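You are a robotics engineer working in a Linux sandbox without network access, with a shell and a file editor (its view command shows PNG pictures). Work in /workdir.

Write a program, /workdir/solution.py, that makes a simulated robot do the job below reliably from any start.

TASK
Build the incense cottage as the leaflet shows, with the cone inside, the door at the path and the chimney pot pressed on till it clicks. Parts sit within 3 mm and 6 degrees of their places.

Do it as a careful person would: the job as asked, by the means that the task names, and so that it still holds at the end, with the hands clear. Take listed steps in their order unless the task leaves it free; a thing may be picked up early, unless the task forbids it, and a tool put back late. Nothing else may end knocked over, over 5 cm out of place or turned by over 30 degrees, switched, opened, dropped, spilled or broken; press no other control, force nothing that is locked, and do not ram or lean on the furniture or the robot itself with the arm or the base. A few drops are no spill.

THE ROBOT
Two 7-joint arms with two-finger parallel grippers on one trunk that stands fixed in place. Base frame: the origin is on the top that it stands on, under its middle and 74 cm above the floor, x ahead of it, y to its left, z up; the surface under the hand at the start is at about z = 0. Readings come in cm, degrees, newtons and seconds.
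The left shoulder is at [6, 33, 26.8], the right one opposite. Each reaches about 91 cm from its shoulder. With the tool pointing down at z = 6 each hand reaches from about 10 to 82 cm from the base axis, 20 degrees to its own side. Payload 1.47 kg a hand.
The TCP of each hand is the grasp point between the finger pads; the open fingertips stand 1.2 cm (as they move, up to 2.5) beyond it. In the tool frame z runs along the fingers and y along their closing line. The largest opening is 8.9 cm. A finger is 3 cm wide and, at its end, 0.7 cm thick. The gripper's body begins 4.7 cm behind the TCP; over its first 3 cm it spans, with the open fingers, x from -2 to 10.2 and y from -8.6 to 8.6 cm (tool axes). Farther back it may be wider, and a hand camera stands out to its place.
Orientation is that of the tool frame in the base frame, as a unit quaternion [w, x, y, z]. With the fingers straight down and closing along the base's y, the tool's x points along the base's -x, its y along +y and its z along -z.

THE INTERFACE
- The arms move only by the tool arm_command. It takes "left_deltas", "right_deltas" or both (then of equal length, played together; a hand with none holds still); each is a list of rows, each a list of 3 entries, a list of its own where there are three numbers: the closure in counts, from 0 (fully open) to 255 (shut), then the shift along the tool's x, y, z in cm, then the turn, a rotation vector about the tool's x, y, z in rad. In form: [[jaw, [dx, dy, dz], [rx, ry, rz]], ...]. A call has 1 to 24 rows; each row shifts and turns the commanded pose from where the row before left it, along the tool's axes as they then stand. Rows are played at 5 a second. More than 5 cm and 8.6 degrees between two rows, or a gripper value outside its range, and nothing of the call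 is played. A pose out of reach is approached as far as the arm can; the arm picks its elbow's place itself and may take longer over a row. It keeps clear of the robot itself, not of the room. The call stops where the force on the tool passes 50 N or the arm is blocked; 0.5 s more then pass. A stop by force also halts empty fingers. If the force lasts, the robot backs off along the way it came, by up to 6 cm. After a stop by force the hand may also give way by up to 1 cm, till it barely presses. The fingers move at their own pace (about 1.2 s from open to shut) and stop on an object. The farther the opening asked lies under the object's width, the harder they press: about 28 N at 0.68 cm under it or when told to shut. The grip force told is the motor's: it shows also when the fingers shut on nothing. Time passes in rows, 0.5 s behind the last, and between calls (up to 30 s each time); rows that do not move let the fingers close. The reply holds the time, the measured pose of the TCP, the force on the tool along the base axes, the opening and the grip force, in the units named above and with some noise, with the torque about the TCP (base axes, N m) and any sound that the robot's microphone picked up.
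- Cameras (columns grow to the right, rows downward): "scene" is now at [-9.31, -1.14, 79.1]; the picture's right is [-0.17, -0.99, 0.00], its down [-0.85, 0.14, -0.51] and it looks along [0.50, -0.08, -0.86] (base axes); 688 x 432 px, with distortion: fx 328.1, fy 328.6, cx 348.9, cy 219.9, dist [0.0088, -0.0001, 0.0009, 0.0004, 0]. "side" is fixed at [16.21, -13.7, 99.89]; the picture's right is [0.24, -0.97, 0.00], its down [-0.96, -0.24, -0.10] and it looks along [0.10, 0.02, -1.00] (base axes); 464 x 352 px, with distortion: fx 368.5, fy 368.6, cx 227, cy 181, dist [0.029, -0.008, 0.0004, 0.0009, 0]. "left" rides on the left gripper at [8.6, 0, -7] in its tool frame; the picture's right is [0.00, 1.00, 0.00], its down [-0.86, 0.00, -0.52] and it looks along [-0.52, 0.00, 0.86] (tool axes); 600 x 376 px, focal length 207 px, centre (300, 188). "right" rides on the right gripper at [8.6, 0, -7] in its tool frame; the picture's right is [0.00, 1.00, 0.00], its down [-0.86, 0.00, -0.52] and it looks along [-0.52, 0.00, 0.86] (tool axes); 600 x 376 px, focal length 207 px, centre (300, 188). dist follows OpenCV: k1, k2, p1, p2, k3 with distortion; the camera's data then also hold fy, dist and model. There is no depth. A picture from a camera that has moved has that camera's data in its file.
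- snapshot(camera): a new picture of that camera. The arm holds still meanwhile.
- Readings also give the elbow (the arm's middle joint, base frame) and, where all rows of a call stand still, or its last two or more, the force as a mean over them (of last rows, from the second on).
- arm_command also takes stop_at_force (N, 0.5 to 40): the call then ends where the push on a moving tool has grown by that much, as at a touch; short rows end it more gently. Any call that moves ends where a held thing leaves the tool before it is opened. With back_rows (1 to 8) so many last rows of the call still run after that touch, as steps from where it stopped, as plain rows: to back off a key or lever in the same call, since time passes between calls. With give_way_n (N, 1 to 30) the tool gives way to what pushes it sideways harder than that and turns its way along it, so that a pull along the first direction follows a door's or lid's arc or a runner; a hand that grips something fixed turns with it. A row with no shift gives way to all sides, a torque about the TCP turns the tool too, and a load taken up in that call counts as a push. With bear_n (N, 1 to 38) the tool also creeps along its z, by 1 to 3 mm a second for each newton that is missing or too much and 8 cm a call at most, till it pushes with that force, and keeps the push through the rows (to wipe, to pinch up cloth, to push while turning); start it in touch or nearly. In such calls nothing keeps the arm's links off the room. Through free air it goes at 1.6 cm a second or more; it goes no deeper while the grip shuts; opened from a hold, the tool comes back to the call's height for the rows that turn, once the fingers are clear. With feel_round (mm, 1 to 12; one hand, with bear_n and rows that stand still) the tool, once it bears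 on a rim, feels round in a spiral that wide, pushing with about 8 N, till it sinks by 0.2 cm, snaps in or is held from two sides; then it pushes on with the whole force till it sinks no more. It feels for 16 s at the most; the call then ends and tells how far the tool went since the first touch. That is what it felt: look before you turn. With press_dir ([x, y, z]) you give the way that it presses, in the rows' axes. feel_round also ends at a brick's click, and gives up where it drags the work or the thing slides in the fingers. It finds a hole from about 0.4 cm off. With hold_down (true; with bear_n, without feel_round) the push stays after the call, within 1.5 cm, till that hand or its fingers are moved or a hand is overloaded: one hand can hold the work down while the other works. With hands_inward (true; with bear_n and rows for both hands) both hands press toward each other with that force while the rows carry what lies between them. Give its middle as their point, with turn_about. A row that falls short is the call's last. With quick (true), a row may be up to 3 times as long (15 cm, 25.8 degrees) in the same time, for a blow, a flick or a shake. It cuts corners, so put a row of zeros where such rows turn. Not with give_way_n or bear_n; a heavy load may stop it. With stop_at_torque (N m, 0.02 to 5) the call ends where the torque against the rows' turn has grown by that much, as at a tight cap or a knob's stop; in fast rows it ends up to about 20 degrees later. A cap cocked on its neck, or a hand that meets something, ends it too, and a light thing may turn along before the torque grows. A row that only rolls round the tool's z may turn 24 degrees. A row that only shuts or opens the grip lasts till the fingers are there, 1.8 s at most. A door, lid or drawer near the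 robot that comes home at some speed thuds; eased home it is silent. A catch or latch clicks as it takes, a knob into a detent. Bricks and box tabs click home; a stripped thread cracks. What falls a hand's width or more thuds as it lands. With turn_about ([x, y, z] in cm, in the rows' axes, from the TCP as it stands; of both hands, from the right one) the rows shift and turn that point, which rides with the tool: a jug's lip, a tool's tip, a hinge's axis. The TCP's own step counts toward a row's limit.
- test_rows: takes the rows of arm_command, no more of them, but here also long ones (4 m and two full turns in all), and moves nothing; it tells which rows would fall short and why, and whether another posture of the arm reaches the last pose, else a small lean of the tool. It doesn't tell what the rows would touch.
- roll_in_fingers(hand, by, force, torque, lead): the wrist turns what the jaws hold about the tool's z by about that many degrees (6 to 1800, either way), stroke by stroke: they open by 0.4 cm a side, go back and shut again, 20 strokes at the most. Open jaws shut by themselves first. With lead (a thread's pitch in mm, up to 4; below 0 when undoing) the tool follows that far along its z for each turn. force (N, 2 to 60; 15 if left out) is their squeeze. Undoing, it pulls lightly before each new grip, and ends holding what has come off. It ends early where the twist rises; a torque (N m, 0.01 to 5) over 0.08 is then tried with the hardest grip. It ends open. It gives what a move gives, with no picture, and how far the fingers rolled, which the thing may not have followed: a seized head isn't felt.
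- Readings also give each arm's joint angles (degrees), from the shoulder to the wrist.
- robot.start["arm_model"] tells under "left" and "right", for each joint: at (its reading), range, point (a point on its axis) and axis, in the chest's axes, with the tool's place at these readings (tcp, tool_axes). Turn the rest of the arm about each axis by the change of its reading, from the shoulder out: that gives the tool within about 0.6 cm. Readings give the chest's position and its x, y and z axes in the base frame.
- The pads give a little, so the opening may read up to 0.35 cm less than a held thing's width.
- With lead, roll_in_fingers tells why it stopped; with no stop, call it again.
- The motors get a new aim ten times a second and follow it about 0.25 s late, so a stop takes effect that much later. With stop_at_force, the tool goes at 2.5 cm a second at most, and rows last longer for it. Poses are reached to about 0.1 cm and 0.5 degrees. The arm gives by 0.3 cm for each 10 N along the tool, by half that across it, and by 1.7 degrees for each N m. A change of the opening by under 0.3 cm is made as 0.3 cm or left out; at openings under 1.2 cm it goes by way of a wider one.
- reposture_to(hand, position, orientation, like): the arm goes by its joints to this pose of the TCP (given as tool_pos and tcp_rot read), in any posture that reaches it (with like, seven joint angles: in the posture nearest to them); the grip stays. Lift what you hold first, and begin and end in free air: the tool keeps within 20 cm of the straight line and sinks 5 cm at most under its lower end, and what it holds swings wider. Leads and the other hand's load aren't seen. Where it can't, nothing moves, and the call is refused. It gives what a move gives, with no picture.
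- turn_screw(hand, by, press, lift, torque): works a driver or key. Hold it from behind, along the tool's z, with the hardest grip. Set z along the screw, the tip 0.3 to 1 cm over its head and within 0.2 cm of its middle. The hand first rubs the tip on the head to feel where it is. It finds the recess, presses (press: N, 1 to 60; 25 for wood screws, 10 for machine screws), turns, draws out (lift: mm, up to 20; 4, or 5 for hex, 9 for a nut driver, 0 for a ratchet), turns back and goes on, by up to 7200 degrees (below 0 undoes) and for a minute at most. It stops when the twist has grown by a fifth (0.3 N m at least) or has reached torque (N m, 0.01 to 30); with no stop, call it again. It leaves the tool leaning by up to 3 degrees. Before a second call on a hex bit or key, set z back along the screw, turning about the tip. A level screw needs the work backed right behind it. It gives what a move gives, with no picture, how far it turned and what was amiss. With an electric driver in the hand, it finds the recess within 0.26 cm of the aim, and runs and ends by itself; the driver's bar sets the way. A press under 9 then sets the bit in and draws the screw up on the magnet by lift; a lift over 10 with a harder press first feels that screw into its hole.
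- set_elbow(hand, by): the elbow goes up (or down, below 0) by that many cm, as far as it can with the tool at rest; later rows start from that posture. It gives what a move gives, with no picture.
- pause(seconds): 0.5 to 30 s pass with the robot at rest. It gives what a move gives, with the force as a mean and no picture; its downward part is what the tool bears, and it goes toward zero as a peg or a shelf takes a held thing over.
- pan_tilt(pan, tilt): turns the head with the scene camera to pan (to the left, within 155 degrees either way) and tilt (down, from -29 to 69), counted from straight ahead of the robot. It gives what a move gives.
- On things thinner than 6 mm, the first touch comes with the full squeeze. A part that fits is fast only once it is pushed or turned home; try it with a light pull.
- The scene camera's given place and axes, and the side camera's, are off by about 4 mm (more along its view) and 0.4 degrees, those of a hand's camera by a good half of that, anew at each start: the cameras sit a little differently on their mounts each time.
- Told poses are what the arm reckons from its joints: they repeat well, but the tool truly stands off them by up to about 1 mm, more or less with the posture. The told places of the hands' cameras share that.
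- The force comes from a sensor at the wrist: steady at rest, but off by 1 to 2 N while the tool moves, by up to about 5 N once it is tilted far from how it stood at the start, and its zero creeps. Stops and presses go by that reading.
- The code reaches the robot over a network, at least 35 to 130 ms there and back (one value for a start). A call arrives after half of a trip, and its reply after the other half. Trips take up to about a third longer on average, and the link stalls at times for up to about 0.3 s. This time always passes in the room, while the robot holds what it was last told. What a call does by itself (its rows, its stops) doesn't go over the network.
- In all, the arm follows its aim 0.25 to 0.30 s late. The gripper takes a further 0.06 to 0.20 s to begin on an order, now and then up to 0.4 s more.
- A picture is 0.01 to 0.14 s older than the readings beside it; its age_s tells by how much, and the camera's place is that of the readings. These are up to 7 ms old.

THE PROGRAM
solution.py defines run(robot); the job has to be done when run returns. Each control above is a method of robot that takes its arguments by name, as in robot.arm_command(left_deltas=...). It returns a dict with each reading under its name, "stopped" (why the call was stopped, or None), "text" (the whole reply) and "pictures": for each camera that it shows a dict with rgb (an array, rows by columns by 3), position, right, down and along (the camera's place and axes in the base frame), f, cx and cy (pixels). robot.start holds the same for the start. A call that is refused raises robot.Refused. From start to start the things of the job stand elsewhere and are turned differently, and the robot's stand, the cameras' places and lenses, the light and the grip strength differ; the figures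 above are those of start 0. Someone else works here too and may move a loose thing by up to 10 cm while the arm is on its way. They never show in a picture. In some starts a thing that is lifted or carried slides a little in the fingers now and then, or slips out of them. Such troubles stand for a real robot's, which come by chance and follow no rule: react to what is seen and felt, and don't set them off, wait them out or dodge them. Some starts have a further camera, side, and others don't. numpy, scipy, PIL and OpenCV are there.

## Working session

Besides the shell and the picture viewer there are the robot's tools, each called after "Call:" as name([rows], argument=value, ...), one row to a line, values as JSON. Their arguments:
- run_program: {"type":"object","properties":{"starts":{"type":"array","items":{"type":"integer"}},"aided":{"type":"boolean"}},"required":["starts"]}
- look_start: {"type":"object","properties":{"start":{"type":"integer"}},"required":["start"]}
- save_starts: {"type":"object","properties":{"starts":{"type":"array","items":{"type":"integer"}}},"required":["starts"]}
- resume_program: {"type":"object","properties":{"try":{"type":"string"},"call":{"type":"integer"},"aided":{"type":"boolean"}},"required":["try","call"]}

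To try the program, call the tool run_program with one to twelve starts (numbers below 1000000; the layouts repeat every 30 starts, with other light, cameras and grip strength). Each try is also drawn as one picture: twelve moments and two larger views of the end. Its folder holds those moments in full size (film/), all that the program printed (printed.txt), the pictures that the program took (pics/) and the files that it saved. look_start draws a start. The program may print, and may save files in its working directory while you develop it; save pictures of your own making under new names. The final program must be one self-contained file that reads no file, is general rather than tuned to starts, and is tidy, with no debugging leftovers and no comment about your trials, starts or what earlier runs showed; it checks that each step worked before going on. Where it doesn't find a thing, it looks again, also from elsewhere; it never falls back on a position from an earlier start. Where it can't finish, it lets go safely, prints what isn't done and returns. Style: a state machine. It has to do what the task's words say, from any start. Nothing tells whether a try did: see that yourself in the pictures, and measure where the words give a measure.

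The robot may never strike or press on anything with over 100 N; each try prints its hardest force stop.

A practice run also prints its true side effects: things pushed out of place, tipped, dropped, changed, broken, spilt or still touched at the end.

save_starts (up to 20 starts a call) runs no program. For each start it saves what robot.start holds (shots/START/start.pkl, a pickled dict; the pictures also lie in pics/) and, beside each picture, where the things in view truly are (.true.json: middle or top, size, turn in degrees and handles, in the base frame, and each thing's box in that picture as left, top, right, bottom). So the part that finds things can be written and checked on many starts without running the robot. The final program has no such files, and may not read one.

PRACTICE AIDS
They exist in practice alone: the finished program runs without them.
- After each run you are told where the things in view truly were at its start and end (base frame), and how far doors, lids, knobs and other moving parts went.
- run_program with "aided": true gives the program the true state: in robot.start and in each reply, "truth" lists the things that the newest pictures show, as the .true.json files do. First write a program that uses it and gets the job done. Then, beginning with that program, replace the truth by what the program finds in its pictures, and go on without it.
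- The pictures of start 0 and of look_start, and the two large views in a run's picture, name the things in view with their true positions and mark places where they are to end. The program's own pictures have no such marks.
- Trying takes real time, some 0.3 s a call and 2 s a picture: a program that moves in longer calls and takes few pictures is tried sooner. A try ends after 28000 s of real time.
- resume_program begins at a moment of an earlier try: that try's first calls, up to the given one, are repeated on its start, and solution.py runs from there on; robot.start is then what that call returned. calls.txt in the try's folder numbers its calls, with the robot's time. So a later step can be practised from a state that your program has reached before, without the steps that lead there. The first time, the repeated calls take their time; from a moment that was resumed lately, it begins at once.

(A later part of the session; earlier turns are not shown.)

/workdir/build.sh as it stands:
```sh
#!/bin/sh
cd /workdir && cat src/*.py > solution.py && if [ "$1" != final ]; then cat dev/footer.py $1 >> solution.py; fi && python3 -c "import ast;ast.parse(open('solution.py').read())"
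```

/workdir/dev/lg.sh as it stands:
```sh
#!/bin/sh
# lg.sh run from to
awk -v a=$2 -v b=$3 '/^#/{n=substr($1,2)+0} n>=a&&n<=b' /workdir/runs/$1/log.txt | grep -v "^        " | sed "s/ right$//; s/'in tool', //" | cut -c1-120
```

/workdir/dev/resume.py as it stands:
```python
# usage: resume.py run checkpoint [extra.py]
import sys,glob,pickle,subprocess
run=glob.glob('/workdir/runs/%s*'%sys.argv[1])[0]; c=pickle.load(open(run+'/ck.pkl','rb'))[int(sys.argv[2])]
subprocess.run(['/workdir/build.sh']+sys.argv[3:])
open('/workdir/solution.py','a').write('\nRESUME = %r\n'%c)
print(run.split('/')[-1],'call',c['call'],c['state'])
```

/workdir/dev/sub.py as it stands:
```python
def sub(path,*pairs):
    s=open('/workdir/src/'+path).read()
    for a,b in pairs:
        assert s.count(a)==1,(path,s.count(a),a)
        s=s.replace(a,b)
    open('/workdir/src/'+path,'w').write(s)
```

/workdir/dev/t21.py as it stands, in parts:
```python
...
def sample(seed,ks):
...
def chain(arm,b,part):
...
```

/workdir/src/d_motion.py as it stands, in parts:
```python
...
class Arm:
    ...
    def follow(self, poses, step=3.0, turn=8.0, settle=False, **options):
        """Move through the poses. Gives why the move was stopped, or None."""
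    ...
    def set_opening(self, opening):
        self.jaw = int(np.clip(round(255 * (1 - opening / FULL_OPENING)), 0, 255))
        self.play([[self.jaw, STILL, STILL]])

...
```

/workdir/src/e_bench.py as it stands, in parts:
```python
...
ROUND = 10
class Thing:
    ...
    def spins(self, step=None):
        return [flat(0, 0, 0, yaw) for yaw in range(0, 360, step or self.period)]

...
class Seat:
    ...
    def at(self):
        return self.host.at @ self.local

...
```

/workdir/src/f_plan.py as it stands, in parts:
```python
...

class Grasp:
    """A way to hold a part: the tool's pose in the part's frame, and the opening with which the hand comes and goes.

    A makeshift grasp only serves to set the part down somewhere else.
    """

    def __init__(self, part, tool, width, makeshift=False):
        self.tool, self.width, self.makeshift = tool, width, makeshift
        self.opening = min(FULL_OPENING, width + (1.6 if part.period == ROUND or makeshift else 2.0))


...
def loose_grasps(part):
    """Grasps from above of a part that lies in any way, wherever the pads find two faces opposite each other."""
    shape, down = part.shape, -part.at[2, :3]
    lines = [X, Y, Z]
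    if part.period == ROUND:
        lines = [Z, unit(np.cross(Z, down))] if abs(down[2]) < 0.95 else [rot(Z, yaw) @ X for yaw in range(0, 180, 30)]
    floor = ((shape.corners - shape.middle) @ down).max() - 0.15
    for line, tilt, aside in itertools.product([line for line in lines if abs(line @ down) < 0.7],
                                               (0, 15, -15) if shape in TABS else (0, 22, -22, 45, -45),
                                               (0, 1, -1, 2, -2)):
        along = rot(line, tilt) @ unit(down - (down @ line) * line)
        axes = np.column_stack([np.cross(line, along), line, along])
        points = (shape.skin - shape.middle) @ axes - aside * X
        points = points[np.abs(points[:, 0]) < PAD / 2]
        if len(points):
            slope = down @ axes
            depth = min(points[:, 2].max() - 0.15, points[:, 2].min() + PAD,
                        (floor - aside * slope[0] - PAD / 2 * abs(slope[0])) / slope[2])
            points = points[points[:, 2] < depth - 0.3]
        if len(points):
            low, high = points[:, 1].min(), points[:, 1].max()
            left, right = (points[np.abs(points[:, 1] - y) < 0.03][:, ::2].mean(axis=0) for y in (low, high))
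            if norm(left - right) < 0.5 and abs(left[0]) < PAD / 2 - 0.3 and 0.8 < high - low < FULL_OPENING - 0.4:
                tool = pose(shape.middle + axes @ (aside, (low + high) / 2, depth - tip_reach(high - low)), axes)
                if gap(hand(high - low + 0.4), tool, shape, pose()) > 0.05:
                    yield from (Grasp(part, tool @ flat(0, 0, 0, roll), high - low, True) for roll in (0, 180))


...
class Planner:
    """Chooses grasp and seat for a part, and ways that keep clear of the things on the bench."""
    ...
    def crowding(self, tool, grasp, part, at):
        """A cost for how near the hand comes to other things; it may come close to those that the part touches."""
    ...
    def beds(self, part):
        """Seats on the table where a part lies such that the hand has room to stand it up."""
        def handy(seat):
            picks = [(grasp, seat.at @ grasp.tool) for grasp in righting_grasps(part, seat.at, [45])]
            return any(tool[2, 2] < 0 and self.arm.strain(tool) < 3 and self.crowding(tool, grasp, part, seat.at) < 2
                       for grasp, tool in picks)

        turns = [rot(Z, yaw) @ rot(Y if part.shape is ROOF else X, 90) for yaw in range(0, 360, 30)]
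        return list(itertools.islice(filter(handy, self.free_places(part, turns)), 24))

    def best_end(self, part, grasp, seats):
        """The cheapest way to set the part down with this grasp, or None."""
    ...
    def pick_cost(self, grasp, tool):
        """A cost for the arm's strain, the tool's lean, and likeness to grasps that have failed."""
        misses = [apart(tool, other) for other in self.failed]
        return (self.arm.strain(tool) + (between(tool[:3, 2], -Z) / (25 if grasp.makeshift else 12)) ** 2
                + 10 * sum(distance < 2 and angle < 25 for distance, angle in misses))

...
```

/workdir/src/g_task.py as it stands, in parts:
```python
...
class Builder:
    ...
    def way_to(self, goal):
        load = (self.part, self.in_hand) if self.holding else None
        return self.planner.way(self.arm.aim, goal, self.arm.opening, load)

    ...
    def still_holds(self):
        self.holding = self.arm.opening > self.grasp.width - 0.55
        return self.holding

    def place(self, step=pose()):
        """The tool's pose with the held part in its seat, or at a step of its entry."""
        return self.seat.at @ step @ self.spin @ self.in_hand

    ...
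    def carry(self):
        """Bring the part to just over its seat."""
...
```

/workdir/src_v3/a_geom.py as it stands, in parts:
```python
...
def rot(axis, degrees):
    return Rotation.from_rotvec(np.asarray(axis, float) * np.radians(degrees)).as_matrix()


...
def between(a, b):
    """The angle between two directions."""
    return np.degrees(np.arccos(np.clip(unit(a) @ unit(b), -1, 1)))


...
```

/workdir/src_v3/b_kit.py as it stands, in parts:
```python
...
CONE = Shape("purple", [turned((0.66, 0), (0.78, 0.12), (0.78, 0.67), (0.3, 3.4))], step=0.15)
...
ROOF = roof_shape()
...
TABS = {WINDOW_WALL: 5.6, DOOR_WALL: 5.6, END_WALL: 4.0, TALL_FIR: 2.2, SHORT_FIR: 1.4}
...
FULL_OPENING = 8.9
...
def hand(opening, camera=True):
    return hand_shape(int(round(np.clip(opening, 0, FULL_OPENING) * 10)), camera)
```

```bash
cd /workdir && cat > /tmp/v.py <<'EOF'
__name__='x'; exec(open('/workdir/dev/t21.py').read())
for seed in (2102,2016,2041):
    s,arm,b,part=sample(seed,[0,1,7]); P=Planner(b,arm); G=list(loose_grasps(part)); beds=P.beds(part)
    print(seed,part.name,len(G),'beds',len(beds),chain(*sample(seed,[0,1,7])[1:]))
    G=[g for g in G if (between((part.at@g.tool)[:3,2],-Z)>40 if 'cone' not in part.name else g.width<3)]
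    for g in G[:8]:
        t=part.at@g.tool; e=P.best_end(part,g,beds)
        low=max(carry(se.at@sp@g.tool,hand(g.width).corners)[:,2].min() for se in beds[:1] for sp in part.spins(20))
        print('   tilt',round(between(t[:3,2],-Z)),'w',round(g.width,2),'pick',round(P.pick_cost(g,t),1),round(P.crowding(t,g,part,part.at),1),'low',carry(t,hand(g.width).corners)[:,2].min().round(2),round(low,2),'end',e and round(e.cost,1))
EOF
python3 /tmp/v.py
```

```text
2102 burner cup 138 beds 24 ['table-bed(3 22°>68°)', 'table(5 30°>60°)', 'seat']
   tilt 45 w 2.74 pick 30.9 inf low 0.12 -0.16 end None
   tilt 45 w 2.74 pick 3.2 inf low -0.42 0.38 end 0.0
   tilt 45 w 2.74 pick 30.9 6.3 low 0.12 -1.57 end None
   tilt 45 w 2.74 pick 3.2 inf low -0.42 -1.03 end None
   tilt 45 w 2.74 pick 30.3 inf low -0.42 0.38 end 0.0
   tilt 45 w 2.74 pick 3.4 1.2 low 0.12 -0.16 end None
   tilt 45 w 2.74 pick 30.2 inf low -0.42 -1.03 end None
   tilt 45 w 2.74 pick 3.2 0.2 low 0.12 -1.57 end None
2016 chimney pot 134 beds 24 ['NONE']
   tilt 45 w 2.14 pick 4.8 inf low 0.12 -0.46 end None
   tilt 45 w 2.14 pick 3.2 inf low -0.41 0.07 end 0.0
   tilt 45 w 2.14 pick 4.7 inf low 0.12 -1.87 end None
   tilt 45 w 2.14 pick 3.2 inf low -0.41 -1.34 end None
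   tilt 45 w 2.14 pick 3.2 inf low -0.41 0.07 end 0.0
   tilt 45 w 2.14 pick 3.2 0.0 low 0.12 -0.46 end None
   tilt 45 w 2.15 pick 3.2 inf low -0.41 -1.34 end None
   tilt 45 w 2.15 pick 3.2 0.0 low 0.12 -1.87 end None
2041 incense cone 32 beds 24 ['NONE']
   tilt 0 w 1.56 pick 11.2 inf low 0.16 -0.31 end None
   tilt 0 w 1.56 pick 0.0 inf low 0.16 -0.31 end None
   tilt 0 w 1.56 pick 11.0 inf low 0.16 -0.48 end None
   tilt 0 w 1.56 pick 0.0 inf low 0.16 -0.48 end None
   tilt 22 w 1.43 pick 14.5 inf low 0.14 0.19 end 0.0
   tilt 22 w 1.43 pick 0.8 inf low 0.14 0.19 end 0.0
   tilt 22 w 1.56 pick 14.3 inf low 0.14 -0.01 end 0.0
   tilt 22 w 1.56 pick 0.8 inf low 0.14 -0.01 end 0.0
```

```bash
cd /workdir && cat > /tmp/e5.py <<'EOF'
exec(open('/workdir/dev/sub.py').read())
sub('f_plan.py',
("""    for line, tilt, aside in itertools.product([line for line in lines if abs(line @ down) < 0.7],
                                               (0, 15, -15) if shape in TABS else (0, 22, -22, 45, -45),
                                               (0, 1, -1, 2, -2)):
""","""    tilts = (0, 15, -15) if shape in TABS else (0, 15, -15, 30, -30, 60, -60)
    asides = np.arange(-2, 3) * min(1, shape.radius / 3.5)
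    for line, tilt, aside in itertools.product([line for line in lines if abs(line @ down) < 0.7], tilts, asides):
"""),
("""        self.opening = min(FULL_OPENING, width + (1.6 if part.period == ROUND or makeshift else 2.0))
""","""        self.opening = min(FULL_OPENING, width + (1.2 if makeshift else 1.6 if part.period == ROUND else 2.0))
"""),
("""rot(Y if part.shape is ROOF else X, 90) for yaw""","""LYING.get(part.shape, rot(X, 90)) for yaw"""),
("""

class Grasp:""","""LYING = {CONE: rot(X, 100), ROOF: rot(Y, 90)}


class Grasp:"""))
EOF
python3 /tmp/e5.py; sed -n 1,16p src/f_plan.py; (timeout 550 python3 dev/t21.py "range(1000,1250)" "[2,3,4,5,8,9]" > /tmp/o1 & timeout 550 python3 dev/t21.py "range(2000,2200)" "[0,1,7]" > /tmp/o2; wait); cut -c1-150 /tmp/o1 /tmp/o2
```

```text
# ------------------------------------------------------------------ planning

PAD = 3.0

# Where a lying part can be gripped: across what width, at what height of it, and its half thickness there.
EDGE_HOLDS = {WINDOW_WALL: [(8.4, 4.3, 0.45)], DOOR_WALL: [(8.4, 4.3, 0.45)], END_WALL: [(8.0, 4.3, 0.45)],
              TALL_FIR: [(3.6, 2.95, 0.45), (2.55, 5.9, 0.45)], SHORT_FIR: [(2.8, 1.95, 0.45), (2.0, 3.9, 0.45)],
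              CUP: [(2.76, 0, 1.3)], CONE: [(1.3, 0, 0.55)], POT: [(2.35, 0, 1.1)], ROOF: [(2.6, 6.2, 1.0)]}
LYING = {CONE: rot(X, 100), ROOF: rot(Y, 90)}


class Grasp:
    """A way to hold a part: the tool's pose in the part's frame, and the opening with which the hand comes and goes.

1013 4 short fir [ 28.1 -23.6   0.5] 90 ['NONE'] 1s
1053 8 tall fir [38.1  8.6  0.5] 90 ['NONE'] 0s
1055 13 short fir [ 20.1 -26.7   0.5] 90 ['NONE'] 0s
1078 26 tall fir [41.3  3.   0.5] 90 ['NONE'] 0s
1085 16 tall fir [31.8  1.5  0.5] 90 ['NONE'] 0s
1111 25 tall fir [35.6 13.7  0.5] 90 ['NONE'] 0s
1116 6 tall fir [32.2  1.4  0.5] 90 ['NONE'] 1s
1161 11 short fir [ 29.8 -23.9   0.5] 90 ['NONE'] 0s
1167 13 short fir [ 20.2 -26.3   0.5] 90 ['NONE'] 0s
Counter({('seat', 2): 90, ('seat', 3): 54, ('NONE', 1): 9, ('seat', 4): 1, ('seat', 5): 1})
2004 21 incense cone [ 25.1 -19.5   0.6] 100 ['NONE'] 1s
2041 15 incense cone [36.4  2.   0.6] 100 ['NONE'] 1s
2042 21 incense cone [ 19.9 -17.4   0.6] 100 ['NONE'] 1s
2051 15 incense cone [23.4  0.9  0.6] 100 ['NONE'] 1s
2104 21 incense cone [ 26.2 -26.6   0.6] 100 ['NONE'] 1s
2107 18 incense cone [ 18.2 -14.1   0.6] 100 ['NONE'] 1s
2126 25 incense cone [ 22.4 -27.2   0.6] 100 ['NONE'] 1s
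2167 21 chimney pot [ 45.3 -23.4   1.2] 90 ['NONE'] 0s
2171 13 incense cone [38.1 -4.7  3. ] 100 ['NONE'] 1s
2174 21 chimney pot [ 44.7 -22.6   1.2] 180 ['NONE'] 1s
2190 4 incense cone [18.  -6.7  0.6] 100 ['NONE'] 1s
2195 3 incense cone [28.4 -8.1  3. ] 100 ['NONE'] 1s
Counter({('seat', 3): 75, ('seat', 2): 37, ('NONE', 1): 12})
```

```bash
cd /workdir && cat > dev/x_drop.py <<'EOF'

_RNG = np.random.default_rng(SEED if "SEED" in globals() else 0)
_DROPPED = collections.Counter()
def HOOK(b, state):
    if b.state_name == "carry" and b.seat is b.part.seat and _DROPPED[b.part.name] < 1 and any(k in b.part.name for k in DROPS) and b.still_holds():
        _DROPPED[b.part.name] += 1
        rng = np.random.default_rng(int(abs(b.part.at[0, 3]) * 1000))
        way = b.way_to(b.place(b.seat.entry[0]))
        n = rng.integers(1, max(2, int(len(way) * SHARE)) + 1)
        b.arm.follow(way[:n]); b.arm.set_opening(b.grasp.opening); b.holding = False
        return b.lost
    return state()
DROPS, SHARE = ["cup", "cone", "wall", "roof", "pot", "fir"], 0.7
EOF
python3 dev/resume.py 029_start50 115
```

```text
029_start50 call 364 examine
```

Call:
resume_program(try="029_start50", call=364, aided=true)

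```text
start 50: the program ran to its end; ended at 822 s after 103 calls; force stops 0; side effects: none; picture: runs/034_start50/film.png
truly, at the start (base frame, cm): cottage base middle [31.7, -26.0, 1.2], turned -90.0 degrees; door wall middle [30.3, -3.2, 4.9], turned -97.0 degrees; two-window wall middle [35.5, -3.8, 4.9], turned -97.0 degrees; end wall middle [34.1, -48.2, 4.9], turned -85.0 degrees; end wall middle [39.3, -47.7, 4.9], turned -85.0 degrees; tall fir middle [40.6, -4.5, 6.0], turned -97.0 degrees; short fir middle [29.0, -48.7, 4.5], turned -85.0 degrees; burner cup middle [8.3, -42.7, 1.1], turned -81.0 degrees; incense cone middle [19.3, -28.5, 1.7], turned -128.0 degrees; cottage roof middle [45.5, -23.0, 3.6], turned -90.0 degrees; chimney pot middle [43.4, -34.6, 1.3], turned 12.0 degrees; wall rack middle [35.5, -3.8, 1.0], turned -97.0 degrees; panel rack middle [34.1, -48.2, 1.0], turned -85.0 degrees; tumbler top middle [37.0, 9.0, 1.0], turned -90.0 degrees; mould divider middle [35.4, -68.5, 4.7], turned -90.0 degrees; mould divider middle [30.8, -68.5, 4.7], turned -90.0 degrees
truly, at the end (base frame, cm): cottage base middle [31.7, -26.0, 1.2], turned -90.0 degrees; door wall middle [29.6, -22.7, 5.3], turned 90.0 degrees; two-window wall middle [36.7, -22.8, 5.3], turned 89.0 degrees; end wall middle [33.1, -27.5, 5.3], turned 0.0 degrees; end wall middle [33.2, -18.0, 5.3], turned 0.0 degrees; tall fir middle [35.7, -32.7, 6.4], turned -91.0 degrees; short fir middle [29.2, -33.5, 4.9], turned -90.0 degrees; burner cup middle [33.1, -22.7, 2.6], turned -91.0 degrees; incense cone middle [33.2, -22.8, 4.7], turned -8.0 degrees; cottage roof middle [33.2, -22.7, 12.0], turned 90.0 degrees; chimney pot middle [33.2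, -22.7, 15.9], turned -71.0 degrees; cottage leaflet middle [60.1, -27.7, 13.3], turned -89.0 degrees; panel rack middle [34.1, -48.2, 1.0], turned -85.0 degrees; wall rack middle [35.5, -3.8, 1.0], turned -97.0 degrees; vanity slab middle [31.0, 34.0, 1.0], turned -90.0 degrees
0:examine tall fir; 10:examine tall fir | cpu 32 real 166
```

```bash
cd /workdir && ./build.sh dev/x_drop.py
```

```text
(no output)
```

Call:
run_program(starts=[44,48,51,52], aided=true)

```text
start 44: the simulator could not run this start; take another

start 48: the program ran to its end; ended at 167 s after 73 calls; force stops 0; side effects: none; picture: runs/035_start48/film.png
truly, at the start (base frame, cm): cottage base middle [32.0, -12.3, 1.2], turned -95.0 degrees; door wall middle [30.0, 5.8, 4.9], turned -92.0 degrees; two-window wall middle [35.2, 5.6, 4.9], turned -92.0 degrees; end wall middle [33.5, -32.1, 4.9], turned -80.0 degrees; end wall middle [38.7, -31.2, 4.9], turned -80.0 degrees; tall fir middle [40.3, 5.5, 6.0], turned -92.0 degrees; short fir middle [28.4, -33.0, 4.5], turned -80.0 degrees; burner cup middle [27.7, 17.1, 1.1], turned -149.0 degrees; incense cone middle [14.1, -16.8, 1.7], turned 161.0 degrees; cottage roof middle [47.8, -9.0, 3.6], turned -92.0 degrees; chimney pot middle [45.7, -21.4, 1.3], turned -174.0 degrees; cottage leaflet middle [65.1, -9.2, 13.3], turned -90.0 degrees; mould divider middle [35.8, -53.5, 4.7], turned -90.0 degrees; mould divider middle [31.2, -53.5, 4.7], turned -90.0 degrees; mould divider middle [40.4, -53.5, 4.7], turned -90.0 degrees; wall rack middle [35.2, 5.6, 1.0], turned -92.0 degrees
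truly, at the end (base frame, cm): cottage base middle [32.0, -12.3, 1.2], turned -95.0 degrees; door wall middle [29.1, 5.8, 4.9], turned -92.0 degrees; two-window wall middle [35.2, 5.6, 4.9], turned -92.0 degrees; end wall middle [33.5, -32.1, 4.9], turned -80.0 degrees; end wall middle [38.7, -31.2, 4.9], turned -80.0 degrees; tall fir middle [40.3, 5.5, 6.0], turned -92.0 degrees; short fir middle [28.4, -33.0, 4.5], turned -80.0 degrees; burner cup middle [32.2, 5.6, 3.1], turned -11.0 degrees; incense cone middle [14.1, -16.8, 1.7], turned 161.0 degrees; cottage roof middle [47.8, -9.0, 3.6], turned -92.0 degrees; chimney pot middle [45.7, -21.4, 1.3], turned -174.0 degrees; wall rack middle [35.2, 5.6, 1.0], turned -92.0 degrees; jar lid middle [33.5, 24.0, 1.7], turned -90.0 degrees; vanity slab middle [36.0, 49.0, 1.0], turned -90.0 degrees; tumbler top middle [42.0, 24.0, 1.0], turned -90.0 degrees; cottage leaflet middle [65.1, -9.2, 13.3], turned -90.0 degrees
Not done: the hand cannot get at the burner cup. Not in place: burner cup, incense cone, two-window wall, outer end wall, inner end wall, door wall, roof, chimney pot, short fir, tall fir.
9:lost burner cu; 9:LOST burner cup [31.54  6.12 16.65]; 10:survey burner cu; 12:examine burner cu | cpu 51 real 182

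start 51: the program did not end by itself; ended at 372 s after 214 calls; force stops 0; side effects: none; picture: runs/035_start51/film.png
truly, at the start (base frame, cm): cottage base middle [35.4, -18.8, 1.2], turned -85.0 degrees; door wall middle [38.4, 4.1, 4.9], turned -87.0 degrees; two-window wall middle [43.6, 4.4, 4.9], turned -87.0 degrees; end wall middle [32.0, -38.3, 4.9], turned -89.0 degrees; end wall middle [37.2, -38.2, 4.9], turned -89.0 degrees; tall fir middle [48.8, 4.7, 6.0], turned -87.0 degrees; short fir middle [26.8, -38.4, 4.5], turned -89.0 degrees; burner cup middle [45.9, -40.6, 1.1], turned -89.0 degrees; incense cone middle [23.4, -20.5, 1.7], turned -135.0 degrees; cottage roof middle [50.5, -13.0, 3.6], turned -90.0 degrees; chimney pot middle [48.8, -32.1, 1.3], turned -47.0 degrees; mould divider middle [35.8, -58.5, 4.7], turned -90.0 degrees; mould divider middle [40.4, -58.5, 4.7], turned -90.0 degrees; mould divider middle [31.2, -58.5, 4.7], turned -90.0 degrees; mould divider middle [26.6, -58.5, 4.7], turned -90.0 degrees; panel rack middle [32.0, -38.3, 1.0], turned -89.0 degrees
truly, at the end (base frame, cm): cottage base middle [35.4, -18.8, 1.2], turned -85.0 degrees; door wall middle [38.4, 4.1, 4.9], turned -87.0 degrees; two-window wall middle [40.1, -15.2, 5.3], turned -85.0 degrees; end wall middle [37.6, -22.5, 6.1], turned -31.0 degrees; end wall middle [37.2, -38.2, 4.9], turned -89.0 degrees; tall fir middle [48.8, 4.7, 6.0], turned -87.0 degrees; short fir middle [26.8, -38.4, 4.5], turned -89.0 degrees; burner cup middle [36.5, -15.5, 2.6], turned 180.0 degrees; incense cone middle [36.5, -15.5, 4.7], turned 62.0 degrees; cottage roof middle [50.5, -13.0, 3.6], turned -90.0 degrees; chimney pot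 middle [48.8, -32.1, 1.3], turned -47.0 degrees; wall rack middle [43.6, 4.4, 1.0], turned -87.0 degrees; jar lid middle [33.5, 19.0, 1.7], turned -90.0 degrees; tumbler top middle [42.0, 19.0, 1.0], turned -90.0 degrees; vanity slab middle [36.0, 44.0, 1.0], turned -90.0 degrees; soap grid middle [26.5, 25.5, 1.1], turned -90.0 degrees

start 52: the program ran to its end; ended at 406 s after 229 calls; force stops 0; side effects: none; picture: runs/035_start52/film.png
truly, at the start (base frame, cm): cottage base middle [32.7, -12.0, 1.2], turned -92.0 degrees; door wall middle [33.5, 9.7, 4.9], turned -73.0 degrees; two-window wall middle [38.5, 11.3, 4.9], turned -73.0 degrees; end wall middle [30.7, -31.0, 4.9], turned -81.0 degrees; end wall middle [35.9, -30.1, 4.9], turned -81.0 degrees; tall fir middle [43.5, 12.8, 6.0], turned -73.0 degrees; short fir middle [25.6, -31.8, 4.5], turned -81.0 degrees; burner cup middle [20.5, -16.1, 1.1], turned -62.0 degrees; incense cone middle [13.7, -2.8, 1.7], turned 155.0 degrees; cottage roof middle [48.2, -10.1, 3.6], turned -86.0 degrees; chimney pot middle [49.5, -22.8, 1.3], turned 111.0 degrees; cottage leaflet middle [64.7, -9.1, 13.3], turned -91.0 degrees; mould divider middle [40.4, -53.5, 4.7], turned -90.0 degrees; mould divider middle [35.8, -53.5, 4.7], turned -90.0 degrees; mould divider middle [31.2, -53.5, 4.7], turned -90.0 degrees; mould divider middle [26.6, -53.5, 4.7], turned -90.0 degrees
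truly, at the end (base frame, cm): cottage base middle [32.7, -12.0, 1.2], turned -92.0 degrees; door wall middle [33.5, 9.7, 4.9], turned -73.0 degrees; two-window wall middle [38.5, 11.3, 4.9], turned -73.0 degrees; end wall middle [30.7, -31.0, 4.9], turned -81.0 degrees; end wall middle [35.9, -30.1, 4.9], turned -81.0 degrees; tall fir middle [43.5, 12.8, 6.0], turned -73.0 degrees; short fir middle [25.6, -31.8, 4.5], turned -81.0 degrees; burner cup middle [34.2, -8.8, 2.6], turned -16.0 degrees; incense cone middle [16.8, 2.2, 0.5], turned 166.0 degrees; cottage roof middle [48.2, -10.1, 3.6], turned -86.0 degrees; chimney pot middle [49.5, -22.8, 1.3], turned 111.0 degrees; vanity slab middle [36.0, 49.0, 1.0], turned -90.0 degrees; wall rack middle [38.5, 11.3, 1.0], turned -73.0 degrees; jar lid middle [33.5, 24.0, 1.7], turned -90.0 degrees; soap grid middle [26.5, 30.5, 1.1], turned -90.0 degrees; tumbler top middle [42.0, 24.0, 1.0], turned -90.0 degrees
Not done: the hand cannot get at the incense cone. Not in place: incense cone, two-window wall, outer end wall, inner end wall, door wall, roof, chimney pot, short fir, tall fir.
9:lost burner cu; 9:LOST burner cup [ 30.19 -10.35   7.32]; 10:survey burner cu; 14:survey burner cu; 16:examine burner cu; 30:lost incense c; 30:LOST incense cone [13.79 -2.82  9.09]; 31:survey incense c; 33:examine incense c; 42:survey incense c; 44:examine incense c; 54:examine incense c | cpu 76 real 359
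```

```bash
cd /workdir; free -m; dmesg 2>/dev/null | tail -5; ls runs/035*; tail -3 runs/035_start51/calls.txt; cat runs/035_start51/printed.txt | tail; ps aux --sort=-rss | head -5 | cut -c1-150; dev/lg.sh 035_start52 8 62 | grep -v "refit \(base\|rack\|two\|outer\|inner\|door\|roof\|chim\|short\|tall\)\|   seat\|faces"
```

```text
               total        used        free      shared  buff/cache   available
Mem:            3984         277        3795          13          72        3707
Swap:              0           0           0
runs/035_start44:
pics
printed.txt
solution.py

runs/035_start48:
calls.txt
ck.pkl
film
film.png
log.txt
pics
printed.txt
rec.pkl
solution.py

runs/035_start51:
calls.txt
film
film.png
pics
printed.txt
solution.py

runs/035_start52:
calls.txt
ck.pkl
film
film.png
log.txt
pics
printed.txt
rec.pkl
solution.py
212 370.3 s arm_command
213 371.3 s arm_command
214 371.5 s snapshot
USER       PID %CPU %MEM    VSZ   RSS TTY      STAT START   TIME COMMAND
root         1  0.4  0.3  66284 13732 ?        S<Ll 09:52   1:29 /process_api --firecracker-init --addr 0.0.0.0:2024 --max-ws-buffer-size 32768 --bloc
agent     8142  0.0  0.1   7112  4236 ?        R    15:53   0:00 ps aux --sort=-rss
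agent     8131  0.0  0.0   6392  3624 ?        S    15:53   0:00 bash /dev/fd/3
#8 97s/117/30 carry burner cup
#9 101s/122/30 lost burner cup
    LOST burner cup [ 30.19 -10.35   7.32]
#10 103s/123/30 survey burner cup
    picture 10 ([30.1, -10.1, 3.5], -122.0, 0, [-9.78, -1.97, 29.56])
    picture 11 ([30.1, -10.1, 3.5], -122.0, 0, [-19.08, -21.31, 29.42])
    picture 12 ([30.1, -10.1, 3.5], -122.0, 0, [-14.74, 11.26, 29.5])
    refit incense cone 0.98 [-0.06  0.    0.03] 0.0
    candidate burner cup 0.59 [43.4 24.9 -0. ]
    candidate burner cup 0.61 [43.4 25.  -0. ]
#11 121s/136/32 choose burner cup
#12 121s/136/32 plan burner cup
    option 2.1 base  tilts 15 15 rolls 210.0 165.0 True
#13 121s/138/32 approach burner cup
    picture 13 ([30.1, -10.1, 3.5], -122.0, 0, [-36.88, -9.99, -2.19])
    refit burner cup 0.19 [-0.02  0.2   0.  ] 0.2
#14 129s/142/32 survey burner cup
    picture 14 ([30.1, -10.1, 3.5], -122.0, 0, [-9.91, -1.94, 29.49])
    picture 15 ([30.1, -10.1, 3.5], -122.0, 0, [-18.91, -21.13, 29.58])
    picture 16 ([30.1, -10.1, 3.5], -122.0, 0, [-14.61, 11.43, 29.52])
    refit incense cone 1.0 [0.06 0.01 0.04] 0.0
    candidate burner cup 0.57 [43.5 24.9 -0. ]
    candidate burner cup 0.33 [40.1 23.1 -0.1]
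    candidate burner cup 0.39 [40.2 22.7 -0. ]
    fallen burner cup 0.91 (array([ 30.1, -10.1,   3.5]), 1)
#15 147s/172/49 choose burner cup
#16 147s/172/49 examine burner cup
    picture 17 ([30.1, -10.1, 3.5], -122.0, 0, [3.02, -0.02, 12.07])
    picture 18 ([30.1, -10.1, 3.5], -122.0, 0, [3.02, 0.03, 12.05])
    picture 19 ([30.1, -10.1, 3.5], -122.0, 0, [2.94, -0.01, 12.04])
    picture 20 ([30.1, -10.1, 3.5], -122.0, 0, [2.92, 0.02, 12.03])
    fallen burner cup 0.94 (array([ 30.1, -10.1,   3.5]), 0)
#17 182s/196/54 plan burner cup
    option 0.0 base  tilts 0 0 rolls 119.0 228.0 True
#18 182s/198/54 approach burner cup
    picture 21 ([30.1, -10.1, 3.5], -122.0, 0, [-0.01, -0.0, 9.47])
    refit burner cup 0.94 [-0.01  0.   -0.  ] 9.2
#19 196s/204/54 take burner cup
    picture 22 ([30.1, -10.1, 3.5], -122.0, 0, [0.04, 0.03, 2.5])
    refit burner cup 0.92 [0.01 0.   0.02] 14.8
    gripped 2.76 [0.4, 0.0, 0.0] [ 0.019  0.023 -0.001]
#20 203s/208/54 carry burner cup
#21 207s/212/54 align burner cup
    picture 23 ([34.1, -8.7, 5.0], -16.0, 0, [0.09, -0.05, 2.42])
    in hand 0.93 [-0.   -0.01  0.06] [ 0.  0. -0.]
#22 207s/213/54 insert burner cup
    insert True short [-0.06  0.01  0.07] []
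#23 213s/218/54 release burner cup
#24 216s/220/54 verify burner cup
    picture 24 ([34.2, -8.8, 2.6], -16.0, 0, [0.12, -0.06, 6.0])
    picture 25 ([34.2, -8.8, 2.6], -16.0, 0, [2.97, 0.0, 10.95])
#25 220s/222/55 choose burner cup
#26 220s/222/55 plan incense cone
    option 2.6 burner cup  tilts 15 15 rolls 77.0 258.0 True
#27 220s/224/56 approach incense cone
    picture 26 ([13.7, -2.8, 1.7], 155.0, 0, [2.41, 0.07, 8.83])
    refit incense cone 1.0 [ 0.08 -0.1  -0.  ] 0.8
#28 226s/226/56 take incense cone
    picture 27 ([13.7, -2.8, 1.7], 155.0, 0, [0.48, 0.07, 2.1])
    refit incense cone 1.0 [-0.04  0.02 -0.05] 1.8
    gripped 1.15 [0.4, 0.1, -0.2] [-0.03   0.035  0.043]
#29 233s/230/56 carry incense cone
#30 236s/232/56 lost incense cone
    LOST incense cone [13.79 -2.82  9.09]
#31 238s/232/56 survey incense cone
    picture 28 ([18.2, -3.7, 0.6], 57.0, 99, [-21.9, -8.32, 32.33])
    picture 29 ([18.2, -3.7, 0.6], 57.0, 99, [-32.58, -20.79, 32.34])
    picture 30 ([18.2, -3.7, 0.6], 57.0, 99, [-19.48, -1.28, 32.49])
    candidate incense cone 0.57 [17.4 -3.4 -0.1]
    candidate incense cone 0.59 [17.5 -3.4 -0.1]
    candidate incense cone 0.59 [17.5 -3.4 -0.1]
    fallen incense cone 0.9 (array([18.3, -3.6,  1.2]), 83)
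#32 256s/245/60 choose incense cone
#33 256s/245/60 examine incense cone
    picture 31 ([18.2, -3.7, 0.6], 57.0, 99, [3.07, 0.08, 12.54])
    picture 32 ([18.2, -3.7, 0.6], 57.0, 99, [2.86, 0.05, 12.6])
    picture 33 ([18.2, -3.7, 0.6], 57.0, 99, [2.97, -0.07, 12.54])
    picture 34 ([18.2, -3.7, 0.6], 57.0, 99, [3.13, -0.07, 12.56])
    fallen incense cone 0.98 (array([18.1, -3.7,  0.7]), 100)
#34 278s/260/63 plan incense cone
    option 0.0 table makeshift tilts 0 6 rolls 101.0 232.0 True
#35 278s/263/64 approach incense cone
    picture 35 ([18.2, -3.7, 0.6], 57.0, 99, [0.08, 0.02, 9.16])
    refit incense cone 0.95 [0.01 0.   0.  ] 3.0
#36 291s/268/64 take incense cone
    picture 36 ([18.2, -3.7, 0.6], 57.0, 99, [0.08, -0.0, 2.12])
    refit incense cone 0.97 [-0.   -0.   -0.02] 1.0
    gripped 1.57 [0.5, -0.3, -0.2] [-0.005 -0.016  0.02 ]
#37 298s/273/64 carry incense cone
#38 304s/279/64 align incense cone
    picture 37 ([16.8, 2.1, 0.6], 177.0, 99, [0.04, -0.09, 2.07])
    in hand 0.91 [ 0.   -0.02  0.01] [-0.   0.   0.3]
#39 304s/279/64 insert incense cone
    insert True short [-2.31  0.03 -0.02] []
#40 307s/281/64 release incense cone
#41 310s/283/64 verify incense cone
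    picture 38 ([16.9, 2.2, 0.5], 168.0, 98, [0.07, 0.44, 6.27])
    picture 39 ([16.9, 2.2, 0.5], 168.0, 98, [3.99, -2.25, 11.1])
    refit incense cone 0.43 [-0.71  1.13 -1.63] 36.1
#42 314s/286/64 survey incense cone
    picture 40 ([16.9, 2.2, 0.5], 168.0, 98, [-23.23, -14.09, 32.45])
    picture 41 ([16.9, 2.2, 0.5], 168.0, 98, [-36.44, -25.38, 32.57])
    picture 42 ([16.9, 2.2, 0.5], 168.0, 98, [-17.01, -6.52, 32.54])
    refit incense cone 0.26 [1.73 1.03 1.9 ] 41.7
    candidate incense cone 0.44 [18.5  1.6 -0. ]
    fallen incense cone 0.95 (array([16.4,  2. ,  0. ]), 77)
#43 331s/301/68 choose incense cone
#44 331s/301/68 examine incense cone
    picture 43 ([16.9, 2.2, 0.5], 168.0, 98, [3.1, -0.57, 11.56])
    picture 44 ([16.9, 2.2, 0.5], 168.0, 98, [3.38, 0.11, 11.53])
    picture 45 ([16.9, 2.2, 0.5], 168.0, 98, [2.95, 0.41, 11.5])
    picture 46 ([16.9, 2.2, 0.5], 168.0, 98, [2.42, 0.07, 11.49])
    fallen incense cone 0.98 (array([16.9,  2.1,  0.7]), 100)
#45 353s/317/71 plan incense cone
    option 2.9 table makeshift tilts 40 60 rolls 213.0 248.0 False
    option 0.0 table makeshift tilts 0 1 rolls 48.0 51.0 True
#46 353s/320/72 approach incense cone
    picture 47 ([16.9, 2.2, 0.5], 168.0, 98, [-0.06, -0.19, 9.24])
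    refit incense cone 0.97 [ 0.   -0.   -0.02] 2.6
#47 367s/326/72 take incense cone
    picture 48 ([16.9, 2.2, 0.5], 168.0, 98, [-0.14, -0.03, 2.26])
    refit incense cone 0.97 [ 0.   -0.01 -0.02] 2.0
    gripped 1.57 [0.0, -0.8, 0.2] [-0.049  0.031  0.075]
#48 374s/331/72 carry incense cone
#49 375s/332/72 align incense cone
    picture 49 ([16.9, 2.1, 0.6], 157.0, 99, [-0.1, -0.06, 2.01])
    in hand 0.87 [-0.12 -0.09  0.26] [-0.  -0.4 -1. ]
#50 375s/333/72 insert incense cone
    insert True short [ 2.26 -0.14  0.12] []
#51 378s/335/72 release incense cone
#52 380s/336/72 verify incense cone
    picture 50 ([16.8, 2.2, 0.5], 166.0, 98, [-0.25, -0.06, 6.13])
    picture 51 ([16.8, 2.2, 0.5], 166.0, 98, [2.11, -2.3, 11.08])
    refit incense cone 0.48 [-1.39  1.65 -1.06] 2.1
#53 384s/339/72 choose incense cone
#54 384s/339/72 examine incense cone
    picture 52 ([16.8, 2.2, 0.5], 166.0, 98, [2.63, -0.42, 11.07])
    picture 53 ([16.8, 2.2, 0.5], 166.0, 98, [3.46, -0.3, 10.98])
    picture 54 ([16.8, 2.2, 0.5], 166.0, 98, [3.41, 0.36, 10.96])
    picture 55 ([16.8, 2.2, 0.5], 166.0, 98, [2.69, 0.47, 11.05])
    fallen incense cone 0.95 (array([16.8,  2.1,  0.7]), 101)
#55 400s/353/75 plan incense cone
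    option 12.6 table makeshift tilts 41 60 rolls 212.0 258.0 False
#56 400s/357/76 finish incense cone
```

```bash
cd /workdir && ls -l --time-style=full-iso runs/035_start51/pics | tail -8 | cut -c30-100; ls -l --time-style=full-iso runs/035_start44 runs/035_start51 runs/035_start52 | cut -c30-100 | grep "txt\|film.png"; cat runs/035_start44/printed.txt; tail -12 runs/035_start51/calls.txt; python3 - <<'EOF'
import glob,cv2,numpy as np
f=sorted(glob.glob('/workdir/runs/035_start51/pics/*right.png'))[-4:]
im=[cv2.imread(x)[::-1,::-1] for x in f]; cv2.imwrite('/tmp/a.png',np.vstack([np.hstack(im[:2]),np.hstack(im[2:])]))
EOF
```

```text
98 1970-01-01 00:00:00.000000000 +0000 229_right.json
30 1970-01-01 00:00:00.000000000 +0000 229_right.png
94 1970-01-01 00:00:00.000000000 +0000 240_right.json
78 1970-01-01 00:00:00.000000000 +0000 240_right.png
99 1970-01-01 00:00:00.000000000 +0000 243_right.json
89 1970-01-01 00:00:00.000000000 +0000 243_right.png
98 1970-01-01 00:00:00.000000000 +0000 248_right.json
40 1970-01-01 00:00:00.000000000 +0000 248_right.png
0 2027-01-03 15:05:22.830193634 +0000 printed.txt
733 1970-01-01 00:00:00.000000000 +0000 calls.txt
302 1970-01-01 00:00:00.000000000 +0000 film.png
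  0 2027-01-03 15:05:23.749842680 +0000 printed.txt
5055 1970-01-01 00:00:00.000000000 +0000 calls.txt
5264 1970-01-01 00:00:00.000000000 +0000 film.png
6080 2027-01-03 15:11:22.320977167 +0000 log.txt
 489 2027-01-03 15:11:22.319868136 +0000 printed.txt
203 355.9 s arm_command
204 357.8 s arm_command
205 357.9 s test_rows
206 360.8 s arm_command
207 360.9 s snapshot
208 361.1 s test_rows
209 364.5 s arm_command
210 364.7 s snapshot
211 364.8 s test_rows
212 370.3 s arm_command
213 371.3 s arm_command
214 371.5 s snapshot
```

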